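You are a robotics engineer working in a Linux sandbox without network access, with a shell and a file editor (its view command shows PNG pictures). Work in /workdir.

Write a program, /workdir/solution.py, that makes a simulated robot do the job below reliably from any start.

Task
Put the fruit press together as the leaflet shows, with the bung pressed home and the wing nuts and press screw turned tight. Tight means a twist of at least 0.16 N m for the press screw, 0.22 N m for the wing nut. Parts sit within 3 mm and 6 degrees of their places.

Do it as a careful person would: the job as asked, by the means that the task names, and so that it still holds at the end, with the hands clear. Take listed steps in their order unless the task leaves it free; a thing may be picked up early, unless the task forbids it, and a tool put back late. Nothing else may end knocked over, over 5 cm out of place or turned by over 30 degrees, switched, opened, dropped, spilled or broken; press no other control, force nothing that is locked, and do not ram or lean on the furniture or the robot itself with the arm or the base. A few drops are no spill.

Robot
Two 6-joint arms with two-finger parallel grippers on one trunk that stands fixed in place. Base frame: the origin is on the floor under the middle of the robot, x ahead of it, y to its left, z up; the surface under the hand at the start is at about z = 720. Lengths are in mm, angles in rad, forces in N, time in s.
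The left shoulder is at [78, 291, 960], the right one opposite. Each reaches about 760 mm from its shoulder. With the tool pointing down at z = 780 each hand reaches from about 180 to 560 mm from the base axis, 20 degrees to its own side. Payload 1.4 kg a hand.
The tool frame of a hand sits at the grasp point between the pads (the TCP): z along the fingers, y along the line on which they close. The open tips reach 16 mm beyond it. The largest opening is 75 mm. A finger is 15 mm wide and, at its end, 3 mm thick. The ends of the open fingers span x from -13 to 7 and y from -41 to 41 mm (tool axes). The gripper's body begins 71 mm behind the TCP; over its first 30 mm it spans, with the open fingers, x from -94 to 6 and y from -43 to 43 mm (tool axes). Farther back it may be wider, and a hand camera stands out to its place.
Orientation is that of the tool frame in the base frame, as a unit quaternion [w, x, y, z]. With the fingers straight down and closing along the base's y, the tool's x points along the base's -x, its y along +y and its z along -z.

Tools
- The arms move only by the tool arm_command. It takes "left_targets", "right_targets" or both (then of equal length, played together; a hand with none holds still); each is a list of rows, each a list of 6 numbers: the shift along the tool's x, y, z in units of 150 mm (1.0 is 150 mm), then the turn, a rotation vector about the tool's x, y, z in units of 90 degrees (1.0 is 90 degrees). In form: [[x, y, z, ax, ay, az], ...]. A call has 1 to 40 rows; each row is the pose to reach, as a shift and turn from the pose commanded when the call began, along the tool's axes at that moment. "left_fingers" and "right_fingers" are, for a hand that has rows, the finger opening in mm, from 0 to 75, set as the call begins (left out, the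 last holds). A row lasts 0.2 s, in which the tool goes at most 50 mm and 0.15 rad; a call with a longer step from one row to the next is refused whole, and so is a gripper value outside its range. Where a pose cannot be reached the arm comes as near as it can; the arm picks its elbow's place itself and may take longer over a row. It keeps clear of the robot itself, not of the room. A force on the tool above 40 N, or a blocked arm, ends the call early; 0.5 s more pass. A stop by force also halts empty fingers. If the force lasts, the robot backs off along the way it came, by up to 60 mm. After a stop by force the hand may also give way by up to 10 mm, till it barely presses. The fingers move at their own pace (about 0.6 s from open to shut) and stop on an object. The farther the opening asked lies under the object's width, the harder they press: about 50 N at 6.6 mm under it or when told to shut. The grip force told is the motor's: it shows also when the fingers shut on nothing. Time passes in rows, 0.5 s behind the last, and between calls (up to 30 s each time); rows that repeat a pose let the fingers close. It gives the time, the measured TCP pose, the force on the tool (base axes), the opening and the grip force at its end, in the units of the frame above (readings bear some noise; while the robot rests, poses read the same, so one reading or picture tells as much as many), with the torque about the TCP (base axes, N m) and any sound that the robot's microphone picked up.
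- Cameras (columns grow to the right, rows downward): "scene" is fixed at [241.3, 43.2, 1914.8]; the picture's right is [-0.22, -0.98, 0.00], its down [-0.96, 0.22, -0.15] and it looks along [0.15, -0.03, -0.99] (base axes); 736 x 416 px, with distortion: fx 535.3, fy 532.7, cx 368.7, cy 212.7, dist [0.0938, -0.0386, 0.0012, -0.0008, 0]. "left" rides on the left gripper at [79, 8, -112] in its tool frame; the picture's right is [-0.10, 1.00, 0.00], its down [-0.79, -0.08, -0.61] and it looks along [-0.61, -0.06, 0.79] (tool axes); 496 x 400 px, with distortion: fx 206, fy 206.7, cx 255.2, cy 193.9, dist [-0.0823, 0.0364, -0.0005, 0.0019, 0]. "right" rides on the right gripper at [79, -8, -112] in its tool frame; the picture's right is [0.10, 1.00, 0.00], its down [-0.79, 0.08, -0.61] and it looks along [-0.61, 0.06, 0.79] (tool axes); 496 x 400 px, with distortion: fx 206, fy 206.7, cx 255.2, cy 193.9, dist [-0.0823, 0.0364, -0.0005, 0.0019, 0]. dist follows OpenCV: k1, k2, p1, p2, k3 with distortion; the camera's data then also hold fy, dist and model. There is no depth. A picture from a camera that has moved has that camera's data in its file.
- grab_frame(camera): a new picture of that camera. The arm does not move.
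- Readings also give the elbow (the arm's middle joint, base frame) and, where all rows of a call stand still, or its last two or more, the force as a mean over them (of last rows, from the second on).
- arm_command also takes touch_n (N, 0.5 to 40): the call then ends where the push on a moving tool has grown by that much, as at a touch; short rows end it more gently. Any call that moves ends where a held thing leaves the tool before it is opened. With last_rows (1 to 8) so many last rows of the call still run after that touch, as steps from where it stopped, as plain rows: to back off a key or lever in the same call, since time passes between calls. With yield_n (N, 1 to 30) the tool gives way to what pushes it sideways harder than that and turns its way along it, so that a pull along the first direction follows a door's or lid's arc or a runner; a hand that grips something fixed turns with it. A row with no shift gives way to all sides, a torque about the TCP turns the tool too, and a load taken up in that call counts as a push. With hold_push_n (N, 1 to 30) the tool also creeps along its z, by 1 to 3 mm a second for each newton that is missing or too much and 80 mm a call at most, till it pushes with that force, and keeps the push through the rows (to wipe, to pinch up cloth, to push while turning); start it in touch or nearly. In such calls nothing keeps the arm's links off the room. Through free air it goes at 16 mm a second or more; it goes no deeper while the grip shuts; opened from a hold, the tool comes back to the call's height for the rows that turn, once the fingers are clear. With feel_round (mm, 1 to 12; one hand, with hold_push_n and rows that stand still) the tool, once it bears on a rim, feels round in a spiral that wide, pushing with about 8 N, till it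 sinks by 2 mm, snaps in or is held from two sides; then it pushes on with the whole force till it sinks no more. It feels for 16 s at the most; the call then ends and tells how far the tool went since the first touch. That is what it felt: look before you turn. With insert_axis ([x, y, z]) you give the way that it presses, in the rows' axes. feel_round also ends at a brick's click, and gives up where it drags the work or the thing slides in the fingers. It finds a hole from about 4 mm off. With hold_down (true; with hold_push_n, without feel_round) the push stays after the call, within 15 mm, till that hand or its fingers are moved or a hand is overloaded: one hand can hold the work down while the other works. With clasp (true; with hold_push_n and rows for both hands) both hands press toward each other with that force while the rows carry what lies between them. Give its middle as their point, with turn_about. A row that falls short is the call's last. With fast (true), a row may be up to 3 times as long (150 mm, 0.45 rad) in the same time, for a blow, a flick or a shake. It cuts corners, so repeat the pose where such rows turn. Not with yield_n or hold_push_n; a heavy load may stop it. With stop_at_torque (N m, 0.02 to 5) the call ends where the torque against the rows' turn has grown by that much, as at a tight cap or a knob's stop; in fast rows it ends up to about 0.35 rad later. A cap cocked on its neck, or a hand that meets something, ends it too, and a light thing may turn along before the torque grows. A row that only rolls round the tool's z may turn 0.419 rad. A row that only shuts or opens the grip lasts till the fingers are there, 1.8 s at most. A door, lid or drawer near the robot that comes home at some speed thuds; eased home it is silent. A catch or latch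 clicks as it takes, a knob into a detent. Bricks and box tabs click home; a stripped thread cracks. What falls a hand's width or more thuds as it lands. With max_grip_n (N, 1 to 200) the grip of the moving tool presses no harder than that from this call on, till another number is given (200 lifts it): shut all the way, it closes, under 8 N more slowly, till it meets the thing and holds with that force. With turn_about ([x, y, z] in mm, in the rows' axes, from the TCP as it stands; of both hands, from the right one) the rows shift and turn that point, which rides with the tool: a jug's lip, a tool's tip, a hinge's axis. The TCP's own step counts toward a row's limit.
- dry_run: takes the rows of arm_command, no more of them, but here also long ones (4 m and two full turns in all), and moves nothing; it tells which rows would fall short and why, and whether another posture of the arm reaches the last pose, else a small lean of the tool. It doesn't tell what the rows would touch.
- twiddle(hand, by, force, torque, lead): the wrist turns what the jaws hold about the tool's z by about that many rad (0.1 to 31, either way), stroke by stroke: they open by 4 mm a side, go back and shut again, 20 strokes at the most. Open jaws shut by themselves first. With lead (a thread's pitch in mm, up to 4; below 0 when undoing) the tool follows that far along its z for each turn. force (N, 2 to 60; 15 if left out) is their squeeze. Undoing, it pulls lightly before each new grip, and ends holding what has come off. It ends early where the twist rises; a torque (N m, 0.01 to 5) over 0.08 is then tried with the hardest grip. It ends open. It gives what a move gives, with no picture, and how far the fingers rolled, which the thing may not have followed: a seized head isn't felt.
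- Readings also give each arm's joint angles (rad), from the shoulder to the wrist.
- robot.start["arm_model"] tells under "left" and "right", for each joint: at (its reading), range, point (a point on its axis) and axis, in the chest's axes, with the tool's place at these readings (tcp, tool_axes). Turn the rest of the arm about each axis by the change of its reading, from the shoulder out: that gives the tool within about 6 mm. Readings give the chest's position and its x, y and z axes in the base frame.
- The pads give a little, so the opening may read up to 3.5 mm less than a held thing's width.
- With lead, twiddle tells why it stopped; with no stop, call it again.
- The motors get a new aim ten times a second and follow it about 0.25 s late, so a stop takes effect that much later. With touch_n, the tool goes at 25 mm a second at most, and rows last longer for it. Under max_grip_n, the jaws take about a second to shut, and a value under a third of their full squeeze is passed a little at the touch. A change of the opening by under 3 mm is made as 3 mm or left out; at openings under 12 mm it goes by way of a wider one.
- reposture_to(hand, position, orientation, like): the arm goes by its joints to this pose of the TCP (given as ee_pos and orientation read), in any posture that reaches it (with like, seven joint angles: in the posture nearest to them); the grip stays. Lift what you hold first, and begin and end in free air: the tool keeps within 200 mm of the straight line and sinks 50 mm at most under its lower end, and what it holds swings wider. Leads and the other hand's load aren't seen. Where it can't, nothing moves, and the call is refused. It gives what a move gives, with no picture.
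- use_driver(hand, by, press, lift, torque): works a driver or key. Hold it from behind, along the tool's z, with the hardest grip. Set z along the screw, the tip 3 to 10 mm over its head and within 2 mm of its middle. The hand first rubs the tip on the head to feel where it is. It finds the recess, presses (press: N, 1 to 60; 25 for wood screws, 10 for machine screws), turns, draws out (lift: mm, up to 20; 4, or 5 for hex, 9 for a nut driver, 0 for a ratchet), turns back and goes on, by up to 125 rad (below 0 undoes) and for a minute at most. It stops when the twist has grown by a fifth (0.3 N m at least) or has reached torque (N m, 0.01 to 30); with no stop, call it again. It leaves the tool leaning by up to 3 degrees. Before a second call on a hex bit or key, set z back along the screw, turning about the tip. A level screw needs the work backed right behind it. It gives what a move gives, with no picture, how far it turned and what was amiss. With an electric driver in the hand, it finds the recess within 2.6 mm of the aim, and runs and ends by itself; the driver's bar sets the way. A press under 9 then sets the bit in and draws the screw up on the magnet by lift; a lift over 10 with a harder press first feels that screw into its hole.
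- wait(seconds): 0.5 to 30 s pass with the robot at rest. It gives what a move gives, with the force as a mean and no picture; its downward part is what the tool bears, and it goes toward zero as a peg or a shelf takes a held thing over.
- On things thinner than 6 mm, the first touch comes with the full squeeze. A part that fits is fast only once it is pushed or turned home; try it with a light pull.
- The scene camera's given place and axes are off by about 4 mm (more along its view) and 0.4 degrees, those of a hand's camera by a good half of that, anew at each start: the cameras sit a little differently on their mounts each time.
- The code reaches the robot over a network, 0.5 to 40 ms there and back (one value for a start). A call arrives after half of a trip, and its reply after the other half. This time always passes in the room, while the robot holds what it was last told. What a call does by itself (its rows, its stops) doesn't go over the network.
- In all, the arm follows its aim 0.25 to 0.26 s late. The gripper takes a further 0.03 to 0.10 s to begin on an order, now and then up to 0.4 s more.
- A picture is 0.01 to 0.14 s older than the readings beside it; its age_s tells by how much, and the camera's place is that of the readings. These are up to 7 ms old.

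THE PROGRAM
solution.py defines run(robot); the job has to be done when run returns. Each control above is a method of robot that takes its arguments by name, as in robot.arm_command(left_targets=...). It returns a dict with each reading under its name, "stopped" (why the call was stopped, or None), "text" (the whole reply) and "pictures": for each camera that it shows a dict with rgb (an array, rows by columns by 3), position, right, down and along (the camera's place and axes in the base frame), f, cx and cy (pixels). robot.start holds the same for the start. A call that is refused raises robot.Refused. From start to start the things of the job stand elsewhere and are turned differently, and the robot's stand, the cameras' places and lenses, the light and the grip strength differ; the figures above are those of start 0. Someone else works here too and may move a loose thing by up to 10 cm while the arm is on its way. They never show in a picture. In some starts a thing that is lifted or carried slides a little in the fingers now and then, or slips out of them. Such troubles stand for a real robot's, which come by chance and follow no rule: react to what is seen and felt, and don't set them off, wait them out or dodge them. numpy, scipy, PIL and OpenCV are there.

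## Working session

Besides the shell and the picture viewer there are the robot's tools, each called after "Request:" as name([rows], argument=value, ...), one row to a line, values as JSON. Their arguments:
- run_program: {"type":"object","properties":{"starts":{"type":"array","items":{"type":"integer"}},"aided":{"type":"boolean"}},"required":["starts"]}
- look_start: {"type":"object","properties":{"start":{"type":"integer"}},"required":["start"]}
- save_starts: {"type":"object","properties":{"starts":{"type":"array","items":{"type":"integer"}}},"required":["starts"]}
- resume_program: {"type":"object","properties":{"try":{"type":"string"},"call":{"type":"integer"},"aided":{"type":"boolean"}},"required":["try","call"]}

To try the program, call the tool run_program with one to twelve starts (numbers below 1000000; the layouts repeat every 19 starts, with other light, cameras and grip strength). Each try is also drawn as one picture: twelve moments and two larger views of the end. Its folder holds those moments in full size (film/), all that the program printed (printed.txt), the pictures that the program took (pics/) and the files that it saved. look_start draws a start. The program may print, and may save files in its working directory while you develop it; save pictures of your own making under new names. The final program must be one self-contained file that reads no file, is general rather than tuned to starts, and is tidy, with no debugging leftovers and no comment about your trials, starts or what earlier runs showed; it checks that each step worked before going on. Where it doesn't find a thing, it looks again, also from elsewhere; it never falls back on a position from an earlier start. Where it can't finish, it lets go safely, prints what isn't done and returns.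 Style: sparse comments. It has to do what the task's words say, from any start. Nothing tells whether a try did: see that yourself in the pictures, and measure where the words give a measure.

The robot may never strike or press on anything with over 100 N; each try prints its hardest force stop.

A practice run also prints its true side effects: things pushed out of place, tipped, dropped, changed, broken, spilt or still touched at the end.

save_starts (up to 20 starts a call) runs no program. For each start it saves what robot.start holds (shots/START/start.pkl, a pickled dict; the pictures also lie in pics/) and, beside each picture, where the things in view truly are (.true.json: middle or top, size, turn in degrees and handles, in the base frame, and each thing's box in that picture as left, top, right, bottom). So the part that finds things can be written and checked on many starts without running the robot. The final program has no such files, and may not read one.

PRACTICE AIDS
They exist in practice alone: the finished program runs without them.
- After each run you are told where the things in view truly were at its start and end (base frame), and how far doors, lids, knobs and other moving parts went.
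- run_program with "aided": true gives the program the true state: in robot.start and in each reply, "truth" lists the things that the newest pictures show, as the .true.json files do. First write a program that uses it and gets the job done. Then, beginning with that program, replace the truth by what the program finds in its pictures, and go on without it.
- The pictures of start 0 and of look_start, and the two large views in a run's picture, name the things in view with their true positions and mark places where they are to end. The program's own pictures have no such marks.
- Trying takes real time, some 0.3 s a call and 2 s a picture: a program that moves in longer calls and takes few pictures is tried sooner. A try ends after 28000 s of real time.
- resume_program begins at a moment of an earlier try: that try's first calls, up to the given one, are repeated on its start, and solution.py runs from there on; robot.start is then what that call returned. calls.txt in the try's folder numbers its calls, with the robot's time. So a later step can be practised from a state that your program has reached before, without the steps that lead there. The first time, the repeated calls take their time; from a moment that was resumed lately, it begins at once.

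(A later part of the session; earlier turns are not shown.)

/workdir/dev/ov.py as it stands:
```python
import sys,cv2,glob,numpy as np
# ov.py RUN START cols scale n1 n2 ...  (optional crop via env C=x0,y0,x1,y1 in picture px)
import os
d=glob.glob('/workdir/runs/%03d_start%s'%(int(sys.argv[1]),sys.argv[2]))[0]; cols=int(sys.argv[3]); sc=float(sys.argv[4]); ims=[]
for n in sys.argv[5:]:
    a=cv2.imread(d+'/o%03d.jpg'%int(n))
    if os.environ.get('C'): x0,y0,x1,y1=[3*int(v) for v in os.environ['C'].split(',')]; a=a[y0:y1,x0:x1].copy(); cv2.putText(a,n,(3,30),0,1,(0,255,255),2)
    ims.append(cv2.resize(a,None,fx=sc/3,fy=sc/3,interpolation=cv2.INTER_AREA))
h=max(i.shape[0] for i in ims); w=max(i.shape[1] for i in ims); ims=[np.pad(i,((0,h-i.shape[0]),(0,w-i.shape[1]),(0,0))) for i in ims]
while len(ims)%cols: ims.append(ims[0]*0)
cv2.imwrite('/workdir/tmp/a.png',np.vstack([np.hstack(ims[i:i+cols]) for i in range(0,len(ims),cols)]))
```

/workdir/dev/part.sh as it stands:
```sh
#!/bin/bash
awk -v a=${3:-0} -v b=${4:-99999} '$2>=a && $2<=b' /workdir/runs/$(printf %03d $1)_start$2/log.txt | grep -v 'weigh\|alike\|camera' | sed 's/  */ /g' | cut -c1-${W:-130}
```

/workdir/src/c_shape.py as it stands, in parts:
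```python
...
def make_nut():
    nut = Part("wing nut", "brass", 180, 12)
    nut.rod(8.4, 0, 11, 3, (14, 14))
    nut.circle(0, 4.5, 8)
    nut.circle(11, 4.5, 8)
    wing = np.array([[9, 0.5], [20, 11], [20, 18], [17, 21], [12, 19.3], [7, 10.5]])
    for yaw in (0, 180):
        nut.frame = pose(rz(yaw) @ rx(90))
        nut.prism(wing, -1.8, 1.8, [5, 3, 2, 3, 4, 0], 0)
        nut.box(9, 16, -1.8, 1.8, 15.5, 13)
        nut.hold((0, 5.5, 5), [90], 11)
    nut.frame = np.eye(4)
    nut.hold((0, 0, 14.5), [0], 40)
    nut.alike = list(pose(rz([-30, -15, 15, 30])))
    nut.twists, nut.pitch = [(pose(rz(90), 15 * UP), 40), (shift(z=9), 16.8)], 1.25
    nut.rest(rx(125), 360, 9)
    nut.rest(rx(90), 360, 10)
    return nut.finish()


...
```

```bash
cd /workdir; grep 'plan\|RESULT\|LAID\|FAILED\|GAVE\|gap\|down\|back out\|SOUND\|in hand' runs/049_start1/log.txt | sed 's/carries/c/; s/tilts//; s/wing nut//; s/  */ /g' | cut -c1-140
```

```text
547/121 887 plan 3.42 c 1 right (hd -28 tilt 7) (hd -0 tilt 5) width 11 to [400.0 290.0 724.2 yaw 180.0 slant 30.0]
555/123 902 gap 10.20 11 [-0.19 -0.59 0.12]
558/124 910 in hand [ 0.24 0.25 3.83 -0.05 -0.71 -0.1 ] 0.29 0.71 38
560/124 915 down [-3.26 -1.58 -3.14]
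564/126 916 back out 15
572/129 933 RESULT [403.4 286.4 720.1 yaw 0.7 slant 0.0]
572/129 933 plan 3.21 c 1 right (hd 30 tilt 50) (hd 75 tilt 50) width 24.63 to [310.4 54.2 728.4 yaw 66.2 slant 90.0]
583/131 953 gap 15.30 24.63 [-0.23 0.08 4.06]
594/133 978 plan 2.00 c 1 left (hd 7 tilt 15) (hd 7 tilt 15) width 16.68 to [340.0 110.0 720.0 yaw 0.6 slant 0.0]
596/134 982 FAILED the lies otherwise
596/134 982 plan 2.00 c 1 left (hd 7 tilt 15) (hd 7 tilt 15) width 16.67 to [340.0 110.0 720.0 yaw 0.3 slant 0.0]
606/136 997 gap 8.30 16.67 [-1.12 2.87 -7.89]
611/136 1004 FAILED the arm was stopped
614/138 1008 plan 5.07 c 1 left (hd 49 tilt 13) (hd -45 tilt 10) width 11 to [340.0 110.0 724.2 yaw 135.0 slant 30.0]
618/140 1017 FAILED the lies otherwise
619/140 1020 plan 2.04 c 1 left (hd 90 tilt 25) (hd -90 tilt 25) width 23.23 to [328.6 70.0 733.7 yaw -89.4 slant 125.0]
621/141 1024 FAILED the lies otherwise
621/141 1024 plan 2.00 c 1 left (hd 90 tilt 25) (hd -90 tilt 25) width 16.64 to [320.0 70.0 720.0 yaw -97.8 slant 0.0]
623/142 1027 FAILED the lies otherwise
623/142 1027 plan 2.80 c 1 left (hd 90 tilt 25) (hd -90 tilt 25) width 21.36 to [309.5 70.1 728.4 yaw 89.2 slant 90.0]
625/143 1030 FAILED the lies otherwise
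625/143 1030 plan 3.86 c 1 left (hd 87 tilt 25) (hd -45 tilt 10) width 11 to [340.0 110.0 724.2 yaw 135.0 slant 30.0]
627/144 1033 FAILED the lies otherwise
627/144 1033 plan 2.00 c 1 left (hd 105 tilt 20) (hd -120 tilt 20) width 16.69 to [320.0 50.0 720.0 yaw -132.0 slant 0.0]
631/146 1040 FAILED the lies otherwise
632/146 1043 plan 2.00 c 1 left (hd 98 tilt 20) (hd -128 tilt 20) width 16.64 to [340.0 90.0 720.0 yaw -138.2 slant 0.0]
636/148 1048 FAILED the lies otherwise
637/148 1052 plan 2.00 c 1 left (hd 15 tilt 20) (hd 15 tilt 20) width 23.12 to [342.2 101.7 733.6 yaw -165.2 slant 125.0]
639/149 1056 FAILED the lies otherwise
639/149 1056 GAVE UP the lies otherwise
639/149 1056 plan 2.00 c 1 left (hd 8 tilt -0) (hd 8 tilt -0) width 16.68 to [400.0 290.0 720.0 yaw 0.7 slant 0.0]
647/151 1069 gap 16.30 16.68 [ 0.49 -0.9 -0.31]
657/153 1088 plan 2.02 c 1 left (hd 53 tilt -0) (hd 53 tilt -0) width 21.12 to [391.7 296.4 728.3 yaw 52.2 slant 89.9]
669/155 1109 gap 13.40 21.12 [ 0.01 -0.06 0.92]
679/157 1126 plan 2.02 c 1 left (hd 53 tilt 0) (hd 53 tilt 0) width 22.02 to [391.4 296.0 728.3 yaw 54.8 slant 89.9]
683/159 1132 FAILED the lies otherwise
684/159 1135 plan 2.00 c 1 left (hd 7 tilt -0) (hd 7 tilt -0) width 16.64 to [400.0 290.0 720.0 yaw -0.4 slant 0.0]
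686/160 1138 FAILED the lies otherwise
686/160 1138 plan 3.47 c 1 left (hd 56 tilt -17) (hd -0 tilt 5) width 11 to [340.0 110.0 724.2 yaw 0.0 slant 30.0]
697/162 1154 gap 10.60 11 [ -4.04 5.56 -11.85]
700/163 1160 in hand [ 0.25 0.36 -0. -0.19 -0.95 0.02] 0.21 0.22 33
702/163 1165 down [-0.16 -0.01 0.94]
712/168 1176 RESULT [332.8 101.1 733.6 yaw 10.6 slant 125.0]
712/168 1176 plan 2.00 c 1 left (hd 15 tilt 20) (hd 15 tilt 20) width 16.65 to [340.0 10.0 720.0 yaw 7.3 slant 0.0]
716/170 1184 FAILED the lies otherwise
717/170 1188 plan 2.00 c 1 left (hd 90 tilt 15) (hd 90 tilt 15) width 23.58 to [391.4 289.8 733.6 yaw 91.8 slant 125.0]
719/171 1192 FAILED the lies otherwise
719/171 1192 plan 2.65 c 1 left (hd -60 tilt -0) (hd -60 tilt -0) width 26.28 to [407.6 297.2 728.4 yaw -46.8 slant 89.9]
721/172 1201 FAILED the lies otherwise
721/172 1201 plan 2.00 c 1 left (hd 98 tilt 10) (hd 98 tilt 10) width 16.66 to [400.0 290.0 720.0 yaw 86.4 slant 0.0]
725/174 1211 FAILED the lies otherwise
726/174 1214 plan 2.00 c 1 left (hd 82 tilt 15) (hd 82 tilt 15) width 16.68 to [400.0 290.0 720.0 yaw 98.3 slant 0.0]
730/176 1220 FAILED the lies otherwise
731/176 1224 plan 2.00 c 1 left (hd 60 tilt 20) (hd 60 tilt 20) width 16.69 to [400.0 290.0 720.0 yaw 47.9 slant 0.0]
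733/177 1226 FAILED the lies otherwise
733/177 1226 plan 2.77 c 1 left (hd 53 tilt 20) (hd 53 tilt 20) width 22.44 to [392.1 296.9 728.4 yaw 49.2 slant 89.8]
737/179 1234 FAILED the lies otherwise
738/179 1237 plan 2.15 c 1 left (hd 120 tilt 35) (hd -105 tilt 35) width 16.71 to [320.0 10.0 720.0 yaw -88.3 slant 0.0]
740/180 1242 FAILED the lies otherwise
740/180 1242 plan 3.12 c 1 left (hd 120 tilt 40) (hd -105 tilt 40) width 27.48 to [309.5 9.7 728.4 yaw 91.9 slant 90.0]
744/182 1250 FAILED the lies otherwise
745/182 1253 plan 2.04 c 1 left (hd -8 tilt 20) (hd -8 tilt 20) width 23.75 to [339.0 1.5 734.1 yaw 174.9 slant 125.0]
747/183 1259 FAILED the lies otherwise
748/183 1262 plan 2.00 c 1 left (hd 128 tilt 15) (hd -142 tilt 15) width 23.94 to [345.9 3.7 734.5 yaw -139.3 slant 125.1]
750/184 1268 FAILED the lies otherwise
750/184 1268 GAVE UP the lies otherwise
750/184 1268 plan 3.97 c 1 right (hd 12 tilt 2) (hd 180 tilt 0) width 11 to [400.0 290.0 724.2 yaw 180.0 slant 30.0]
761/186 1288 gap 10.60 11 [-2.24 -0.7 -0.17]
764/187 1298 in hand [-0.19 -0.51 -3.06 0.29 4.22 -0.42] 0.39 0.60 37
766/187 1303 down [ -5.04 -7.43 -17.72]
777/192 1320 RESULT [399.2 311.7 733.6 yaw -175.8 slant 124.9]
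777/192 1320 plan 2.00 c 1 left (hd 105 tilt 25) (hd -120 tilt 25) width 16.70 to [320.0 50.0 720.0 yaw -132.3 slant 0.0]
781/194 1330 FAILED the lies otherwise
782/194 1333 plan 2.00 c 1 left (hd 0 tilt 20) (hd 0 tilt 20) width 23.98 to [340.5 101.4 733.6 yaw -176.7 slant 125.0]
784/195 1338 FAILED the lies otherwise
785/195 1340 plan 3.42 c 1 left (hd 43 tilt 21) (hd -0 tilt 5) width 11 to [340.0 110.0 724.2 yaw 0.0 slant 30.0]
789/197 1346 FAILED the lies otherwise
790/197 1350 plan 2.00 c 1 left (hd 15 tilt 20) (hd 15 tilt 20) width 16.64 to [340.0 110.0 720.0 yaw 7.1 slant 0.0]
792/198 1352 FAILED the lies otherwise
792/198 1352 plan 3.76 c 1 left (hd -47 tilt 3) (hd -0 tilt 0) width 11 to [340.0 110.0 724.2 yaw 0.0 slant 30.0]
794/199 1356 FAILED the lies otherwise
795/199 1359 plan 2.00 c 1 left (hd 7 tilt 20) (hd 7 tilt 20) width 16.66 to [340.0 110.0 720.0 yaw 0.1 slant 0.0]
805/201 1374 gap 0.00 16.66 [ -2.42 -7.08 -20.26]
806/201 1375 FAILED the was missed
807/201 1378 plan 2.00 c 1 left (hd 165 tilt -20) (hd 75 tilt -20) width 16.70 to [340.0 110.0 720.0 yaw -88.6 slant 0.0]
811/203 1387 FAILED the lies otherwise
812/203 1391 plan 2.62 c 1 left (hd 98 tilt 15) (hd -128 tilt 15) width 22.01 to [331.9 96.7 728.4 yaw 50.2 slant 90.0]
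814/204 1395 FAILED the lies otherwise
814/204 1395 plan 2.46 c 1 left (hd 52 tilt 10) (hd 52 tilt 10) width 21.37 to [331.8 96.5 728.3 yaw 51.7 slant 90.0]
816/205 1400 FAILED the lies otherwise
816/205 1400 plan 3.73 c 1 left (hd -41 tilt 2) (hd -0 tilt 0) width 11 to [340.0 110.0 724.2 yaw 0.0 slant 30.0]
818/206 1405 FAILED the lies otherwise
818/206 1405 plan 2.00 c 1 left (hd 45 tilt 15) (hd 45 tilt 15) width 23.87 to [346.3 84.1 733.9 yaw -132.2 slant 124.9]
822/208 1413 FAILED the lies otherwise
822/208 1413 GAVE UP the lies otherwise
823/208 1417 plan 3.71 c 1 left (hd 3 tilt 1) (hd -45 tilt 0) width 11 to [400.0 290.0 724.2 yaw 135.0 slant 30.0]
831/210 1429 gap 10.60 11 [-0.47 1.58 0.87]
834/211 1437 in hand [-0.16 -0.05 -0.28 -0.06 -1.74 0.13] 0.48 0.52 33
836/211 1442 down [ -3.55 -3.29 -14.25]
846/216 1452 RESULT [410.2 300.7 728.4 yaw 144.0 slant 90.0]
846/216 1452 plan 3.11 c 1 left (hd 120 tilt 40) (hd -105 tilt 40) width 27.91 to [330.5 70.6 728.4 yaw -86.7 slant 90.0]
848/217 1462 FAILED the lies otherwise
848/217 1462 plan 2.82 c 1 left (hd 112 tilt 25) (hd -113 tilt 25) width 22.33 to [310.5 54.5 728.4 yaw 64.4 slant 90.0]
852/219 1470 FAILED the lies otherwise
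853/219 1473 plan 2.04 c 1 left (hd 98 tilt 30) (hd -128 tilt 30) width 16.76 to [320.0 50.0 720.0 yaw -109.2 slant 0.0]
855/220 1476 FAILED the lies otherwise
855/220 1476 plan 2.83 c 1 left (hd 98 tilt 30) (hd -83 tilt 30) width 22.02 to [330.3 71.8 728.4 yaw -80.2 slant 90.2]
857/221 1480 FAILED the lies otherwise
857/221 1480 plan 2.03 c 1 left (hd 68 tilt 30) (hd -113 tilt 30) width 16.75 to [320.0 70.0 720.0 yaw -94.3 slant 0.0]
859/222 1484 FAILED the lies otherwise
859/222 1484 plan 2.15 c 1 left (hd 60 tilt 35) (hd -120 tilt 35) width 16.69 to [320.0 50.0 720.0 yaw -106.3 slant 0.0]
861/223 1487 FAILED the lies otherwise
861/223 1487 plan 4.17 c 1 left (hd 98 tilt 5) (hd 180 tilt 5) width 11 to [340.0 -270.0 724.2 yaw 0.0 slant 30.0]
863/224 1491 FAILED the lies otherwise
864/224 1493 plan 2.03 c 1 left (hd 82 tilt 30) (hd -98 tilt 30) width 16.69 to [320.0 70.0 720.0 yaw -81.6 slant 0.0]
866/225 1497 FAILED the lies otherwise
866/225 1497 plan 2.00 c 1 left (hd 68 tilt 25) (hd -113 tilt 25) width 16.67 to [320.0 70.0 720.0 yaw -98.3 slant 0.0]
868/226 1500 FAILED the lies otherwise
868/226 1500 plan 2.00 c 1 left (hd 82 tilt 25) (hd -98 tilt 25) width 16.59 to [320.0 50.0 720.0 yaw -107.1 slant 0.0]
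880/228 1518 gap 0.00 16.59 [-0.87 -7.88 -9.52]
881/228 1519 FAILED the was missed
881/228 1519 GAVE UP the was missed
882/228 1522 plan 3.35 c 1 left (hd -36 tilt 0) (hd -45 tilt 0) width 11 to [400.0 290.0 724.2 yaw 135.0 slant 30.0]
884/229 1526 FAILED the lies otherwise
884/229 1526 plan 3.52 c 1 left (hd -36 tilt -8) (hd -45 tilt 10) width 11 to [400.0 290.0 724.2 yaw 135.0 slant 30.0]
893/231 1538 gap 10.30 11 [ 0.36 1.21 -5.81]
896/232 1544 in hand [-0.22 -0.32 0.08 -0.02 0.68 0.26] 0.39 0.42 42
898/232 1549 down [ -6.12 -0.65 -10.14]
908/237 1560 RESULT [417.4 299.1 728.4 yaw 144.7 slant 89.6]
908/237 1560 plan 2.57 c 1 left (hd -16 tilt 50) (hd -150 tilt -20) width 40 to [348.5 114.9 727.9 yaw -60.0 slant 70.0]
910/238 1565 FAILED the lies otherwise
910/238 1565 plan 2.79 c 1 left (hd 45 tilt 25) (hd 45 tilt 25) width 21.30 to [347.3 82.5 728.4 yaw -135.7 slant 89.9]
912/239 1570 FAILED the lies otherwise
912/239 1570 plan 3.92 c 1 left (hd 103 tilt -0) (hd -45 tilt 0) width 11 to [340.0 110.0 724.2 yaw 135.0 slant 30.0]
914/240 1574 FAILED the lies otherwise
914/240 1574 plan 2.01 c 1 left (hd 53 tilt 25) (hd 53 tilt 25) width 16.77 to [340.0 110.0 720.0 yaw 71.7 slant 0.0]
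918/242 1582 FAILED the lies otherwise
919/242 1585 plan 2.46 c 1 left (hd 90 tilt 35) (hd -90 tilt 35) width 28.06 to [328.1 93.0 733.9 yaw -70.7 slant 125.0]
921/243 1589 FAILED the lies otherwise
922/243 1591 plan 2.05 c 1 left (hd 82 tilt 30) (hd -98 tilt 30) width 16.68 to [320.0 70.0 720.0 yaw -83.6 slant 0.0]
926/245 1596 FAILED the lies otherwise
927/245 1600 plan 2.02 c 1 left (hd 68 tilt 30) (hd -113 tilt 30) width 16.69 to [320.0 70.0 720.0 yaw -98.7 slant 0.0]
929/246 1603 FAILED the lies otherwise
929/246 1603 plan 2.51 c 1 left (hd 7 tilt 30) (hd 7 tilt 30) width 32.38 to [335.2 102.8 733.7 yaw 145.9 slant 125.0]
931/247 1608 FAILED the lies otherwise
932/247 1610 plan 4.19 c 1 left (hd 96 tilt 4) (hd 180 tilt 5) width 11 to [340.0 -270.0 724.2 yaw 0.0 slant 30.0]
934/248 1614 FAILED the lies otherwise
935/248 1616 plan 2.15 c 1 left (hd 60 tilt 35) (hd -120 tilt 35) width 16.66 to [320.0 50.0 720.0 yaw -105.4 slant 0.0]
939/250 1622 FAILED the lies otherwise
940/250 1626 plan 2.41 c 1 left (hd 98 tilt 40) (hd -83 tilt 40) width 24.41 to [328.4 91.8 733.6 yaw -77.6 slant 125.0]
942/251 1629 FAILED the lies otherwise
942/251 1629 GAVE UP the lies otherwise
```

```bash
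cd /workdir; W=120 dev/part.sh 49 1 965 1034 | sed 's/wing nut//' | head -70; cd dev; C=300,300,1200,1000 python3 ov.py 49 1 5 0.4 124 125 126 127 133 134 135 136 139 140 141 142 143 144 145
```

```text
591/132 968 try [321.3 61.7 720.0 yaw 53.9 slant 0.0] 0.20
591/132 968 try [332.2 49.7 733.5 yaw 166.7 slant 125.0] 0.22
591/132 968 try [316.2 50.5 728.4 yaw 143.2 slant 90.0] 0.28
591/132 968 try [323.5 60.3 720.0 yaw 46.5 slant 0.0] 0.17
591/132 968 try [321.3 51.9 733.5 yaw 160.1 slant 125.0] 0.30
591/132 968 try [339.5 50.0 728.4 yaw -84.3 slant 90.0] 0.34
591/132 968 try [359.8 637.1 720.2 yaw -0.8 slant 0.0] 0.27
591/132 968 try [320.7 636.3 720.2 yaw 169.6 slant 0.0] 0.32
591/132 968 try [335.2 615.2 728.3 yaw 8.2 slant 89.9] 0.37
591/132 968 try [318.9 607.7 733.5 yaw 152.7 slant 125.0] 0.24
591/132 968 try [636.3 625.4 719.8 yaw -14.8 slant 0.0] 0.22
591/132 968 try [351.2 641.2 728.5 yaw 19.0 slant 90.2] 0.49
591/132 968 FIND? [351.2 641.2 728.5 yaw 19.0 slant 90.2]
594/133 978 try [352.3 644.0 728.5 yaw 21.1 slant 90.2] 0.16
594/133 978 try [366.9 648.9 728.4 yaw -147.8 slant 90.0] 0.24
594/133 978 try [370.1 637.6 733.5 yaw -134.2 slant 125.0] 0.31
594/133 978 try [369.5 665.4 720.0 yaw 102.3 slant 0.0] 0.24
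594/133 978 try [383.2 635.5 720.0 yaw 7.2 slant 0.0] 0.28
594/133 978 try [390.5 628.5 728.4 yaw 163.3 slant 89.6] 0.28
594/133 978 try [383.8 636.7 733.5 yaw 136.1 slant 125.0] 0.34
594/133 978 try [406.3 638.2 720.0 yaw 0.6 slant 0.0] 0.40
594/133 978 try [315.7 646.7 728.4 yaw 153.2 slant 90.0] 0.19
594/133 978 try [362.9 685.4 728.4 yaw -43.5 slant 90.0] 0.32
594/133 978 FIND [406.3 638.2 720.0 yaw 0.6 slant 0.0]
594/133 978 plan  2.00 carries 1 left tilts (hd 7 tilt 15) (hd 7 tilt 15) width 16.68 to [340.0 110.0 720.0 yaw 
596/134 982 try [412.3 633.1 720.0 yaw -0.2 slant 0.0] 0.37
596/134 982 try [400.1 631.4 728.4 yaw 179.6 slant 90.0] 0.37
596/134 982 try [370.0 631.5 728.4 yaw -179.7 slant 90.1] 0.32
596/134 982 try [372.1 638.3 733.5 yaw -135.7 slant 125.0] 0.24
596/134 982 try [388.1 635.6 733.5 yaw 142.8 slant 125.0] 0.22
596/134 982 try [389.6 629.6 720.0 yaw -0.4 slant 0.0] 0.33
596/134 982 try [416.4 642.3 720.0 yaw 0.3 slant 0.0] 0.46
596/134 982 try [450.0 638.9 720.0 yaw 0.4 slant 0.0] 0.36
596/134 982 try [425.7 678.1 720.0 yaw 125.7 slant 0.0] 0.27
596/134 982 try [370.1 677.1 720.0 yaw 75.8 slant 0.0] 0.22
596/134 982 spot [416.4 642.3 720.0 yaw 0.3 slant 0.0] 0.46 82 0.40
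596/134 982 FAILED the  lies otherwise
596/134 982 plan  2.00 carries 1 left tilts (hd 7 tilt 15) (hd 7 tilt 15) width 16.67 to [340.0 110.0 720.0 yaw 
598/135 984 try [416.6 642.4 720.0 yaw 0.2 slant 0.0] 0.57
598/135 984 try [383.6 635.6 720.0 yaw 10.9 slant 0.0] 0.32
598/135 984 try [400.8 629.9 728.4 yaw -170.5 slant 90.0] 0.33
598/135 984 try [387.0 635.4 733.5 yaw 143.5 slant 125.0] 0.24
598/135 984 try [371.3 638.6 733.5 yaw -133.2 slant 125.0] 0.25
598/135 984 try [431.3 649.1 733.5 yaw -129.2 slant 125.0] 0.29
598/135 984 try [420.2 648.5 733.5 yaw -130.1 slant 125.0] 0.30
598/135 984 try [407.5 642.4 720.0 yaw 0.4 slant 0.0] 0.59
598/135 984 try [416.2 640.7 728.4 yaw 179.8 slant 90.0] 0.39
598/135 984 try [439.4 660.7 733.5 yaw -90.4 slant 125.0] 0.32
598/135 984 spot [407.5 642.4 720.0 yaw 0.4 slant 0.0] 0.59 87 0.38
600/136 988 try [407.5 641.7 720.0 yaw -0.5 slant 0.0] 0.42
600/136 988 try [377.2 678.3 720.1 yaw 144.9 slant 0.0] 0.19
600/136 988 try [379.7 640.2 733.5 yaw -90.6 slant 125.0] 0.29
600/136 988 try [377.4 638.3 720.0 yaw 15.1 slant 0.0] 0.22
600/136 988 try [373.2 631.5 728.4 yaw -178.7 slant 90.0] 0.20
600/136 988 try [393.2 635.0 733.5 yaw 144.1 slant 125.0] 0.26
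600/136 988 try [402.9 631.1 728.4 yaw -179.1 slant 90.0] 0.28
600/136 988 try [369.5 682.0 733.5 yaw -74.3 slant 125.0] 0.29
600/136 988 try [370.7 684.0 728.4 yaw -60.4 slant 90.0] 0.27
600/136 988 try [464.4 637.5 733.5 yaw -135.7 slant 125.0] 0.18
600/136 988 spot [407.5 641.7 720.0 yaw -0.5 slant 0.0] 0.39 77 0.38
603/136 992 at grasp [ 0.44 0.45 -7.21]
604/136 994 on table [ 0.54 0.55 -6.89] 4.47
606/136 997 gap 8.30 16.67 [-1.12 2.87 -7.89]
607/136 1000 STOPPED stopped in row 12 (left hand): the held thing left the tool; the commanded pose is now the measured
611/136 1004 FAILED the arm was stopped
612/137 1004 try [400.2 695.0 733.5 yaw 116.3 slant 125.0] 0.32
612/137 1004 try [355.3 783.2 720.0 yaw 94.1 slant 0.0] 0.24
612/137 1004 try [358.7 768.0 728.4 yaw -56.1 slant 90.1] 0.22
612/137 1004 try [407.1 705.6 728.4 yaw 1.3 slant 90.0] 0.21
612/137 1004 try [350.6 769.2 733.5 yaw -30.8 slant 125.0] 0.35
```

View /workdir/tmp/a.png

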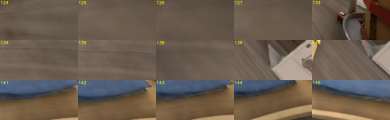

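```bash
cd /workdir; cat dev/ov.py; W=120 dev/part.sh 49 1 930 968 | sed 's/wing nut//' | head -30; cd dev; python3 ov.py 49 1 4 0.3 124 125 126 127 132 133 135 136
```

```text
import sys,cv2,glob,numpy as np
# ov.py RUN START cols scale n1 n2 ...  (optional crop via env C=x0,y0,x1,y1 in picture px)
import os
d=glob.glob('/workdir/runs/%03d_start%s'%(int(sys.argv[1]),sys.argv[2]))[0]; cols=int(sys.argv[3]); sc=float(sys.argv[4]); ims=[]
for n in sys.argv[5:]:
    a=cv2.imread(d+'/o%03d.jpg'%int(n))
    if os.environ.get('C'): x0,y0,x1,y1=[3*int(v) for v in os.environ['C'].split(',')]; a=a[y0:y1,x0:x1].copy(); cv2.putText(a,n,(3,30),0,1,(0,255,255),2)
    ims.append(cv2.resize(a,None,fx=sc/3,fy=sc/3,interpolation=cv2.INTER_AREA))
h=max(i.shape[0] for i in ims); w=max(i.shape[1] for i in ims); ims=[np.pad(i,((0,h-i.shape[0]),(0,w-i.shape[1]),(0,0))) for i in ims]
while len(ims)%cols: ims.append(ims[0]*0)
cv2.imwrite('/workdir/tmp/a.png',np.vstack([np.hstack(ims[i:i+cols]) for i in range(0,len(ims),cols)]))
572/129 933 try [403.4 286.4 720.1 yaw 0.7 slant 0.0] 0.50
572/129 933 try [403.5 286.5 720.0 yaw 0.5 slant 0.0] 0.48
572/129 933 try [402.2 289.5 733.5 yaw 23.0 slant 125.0] 0.26
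572/129 933 try [406.2 267.6 728.4 yaw -177.6 slant 90.0] 0.39
572/129 933 FIND [403.4 286.4 720.1 yaw 0.7 slant 0.0]
572/129 933 RESULT [403.4 286.4 720.1 yaw 0.7 slant 0.0]
572/129 933 plan  3.21 carries 1 right tilts (hd 30 tilt 50) (hd 75 tilt 50) width 24.63 to [310.4 54.2 728.4 ya
575/130 941 try [334.1 -346.9 728.8 yaw 21.0 slant 90.0] 0.66
575/130 941 try [339.2 -347.3 719.9 yaw 133.8 slant 0.0] 0.26
575/130 941 try [334.5 -346.7 728.5 yaw 20.8 slant 90.1] 0.63
575/130 941 try [339.9 -352.3 733.5 yaw -64.9 slant 125.0] 0.35
575/130 941 spot [334.1 -346.9 728.8 yaw 21.0 slant 90.0] 0.63 49 0.57
577/131 944 try [334.7 -347.2 728.9 yaw 22.1 slant 89.9] 0.70
577/131 944 try [350.6 -343.1 720.1 yaw 87.8 slant 0.0] 0.26
577/131 944 try [335.8 -346.5 728.5 yaw 21.9 slant 90.0] 0.64
577/131 944 try [329.0 -358.3 733.5 yaw 84.5 slant 124.9] 0.34
577/131 944 try [329.3 -363.7 720.1 yaw 30.0 slant 0.0] 0.34
577/131 944 spot [334.7 -347.2 728.9 yaw 22.1 slant 89.9] 0.67 73 0.64
580/131 948 at grasp [ 0.92 -0.28 1.05]
581/131 950 on table [ 1.52 -1.49 3.78] 1.98
583/131 953 gap 15.30 24.63 [-0.23 0.08 4.06]
591/132 968 try [321.3 61.7 720.0 yaw 53.9 slant 0.0] 0.20
591/132 968 try [332.2 49.7 733.5 yaw 166.7 slant 125.0] 0.22
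591/132 968 try [316.2 50.5 728.4 yaw 143.2 slant 90.0] 0.28
591/132 968 try [323.5 60.3 720.0 yaw 46.5 slant 0.0] 0.17
591/132 968 try [321.3 51.9 733.5 yaw 160.1 slant 125.0] 0.30
591/132 968 try [339.5 50.0 728.4 yaw -84.3 slant 90.0] 0.34
591/132 968 try [359.8 637.1 720.2 yaw -0.8 slant 0.0] 0.27
591/132 968 try [320.7 636.3 720.2 yaw 169.6 slant 0.0] 0.32
591/132 968 try [335.2 615.2 728.3 yaw 8.2 slant 89.9] 0.37[ WARN:0@0.058] global loadsave.cpp:275 findDecoder imread_('/workdir/runs/049_start1/o132.jpg'): can't open/read file: check file path/integrity
Traceback (most recent call last):
  File "/workdir/dev/ov.py", line 8, in <module>
    ims.append(cv2.resize(a,None,fx=sc/3,fy=sc/3,interpolation=cv2.INTER_AREA))
               ~~~~~~~~~~^^^^^^^^^^^^^^^^^^^^^^^^^^^^^^^^^^^^^^^^^^^^^^^^^^^^^
cv2.error: OpenCV(4.12.0) /io/opencv/modules/imgproc/src/resize.cpp:4208: error: (-215:Assertion failed) !ssize.empty() in function 'resize'
```

View /workdir/tmp/a.png

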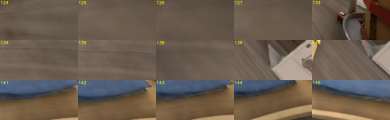

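```bash
cd /workdir; ls; wc -l src/*.py; cat build.sh; ls runs | tail -20
```

```text
L
__pycache__
build.sh
dev
exp
pics
runs
shots
solution.py
src
start0
tmp
   145 src/a_geometry.py
    82 src/b_kinematics.py
   343 src/c_shape.py
   272 src/d_arm.py
   449 src/e_vision.py
   271 src/f_plan.py
   276 src/g_job.py
   317 src/h_carry.py
   205 src/i_turn.py
   185 src/j_steps.py
  2545 total
#!/bin/bash
# ./build.sh final | ./build.sh EXPERIMENT
cd /workdir
if [ "$1" = final ]; then cat src/*.py | grep -v '^ *dbg' > solution.py; else cat src/*.py dev/debug.py exp/$1.py > solution.py; fi
python3 -m py_compile solution.py && wc -l solution.py
045_start0
045_start12
045_start4
045_start5
045_start8
045_start9
046_start12
046_start13
046_start14
046_start18
046_start5
046_start8
047_start18
048_start0
048_start1
048_start2
048_start3
048_start4
048_start6
049_start1
```

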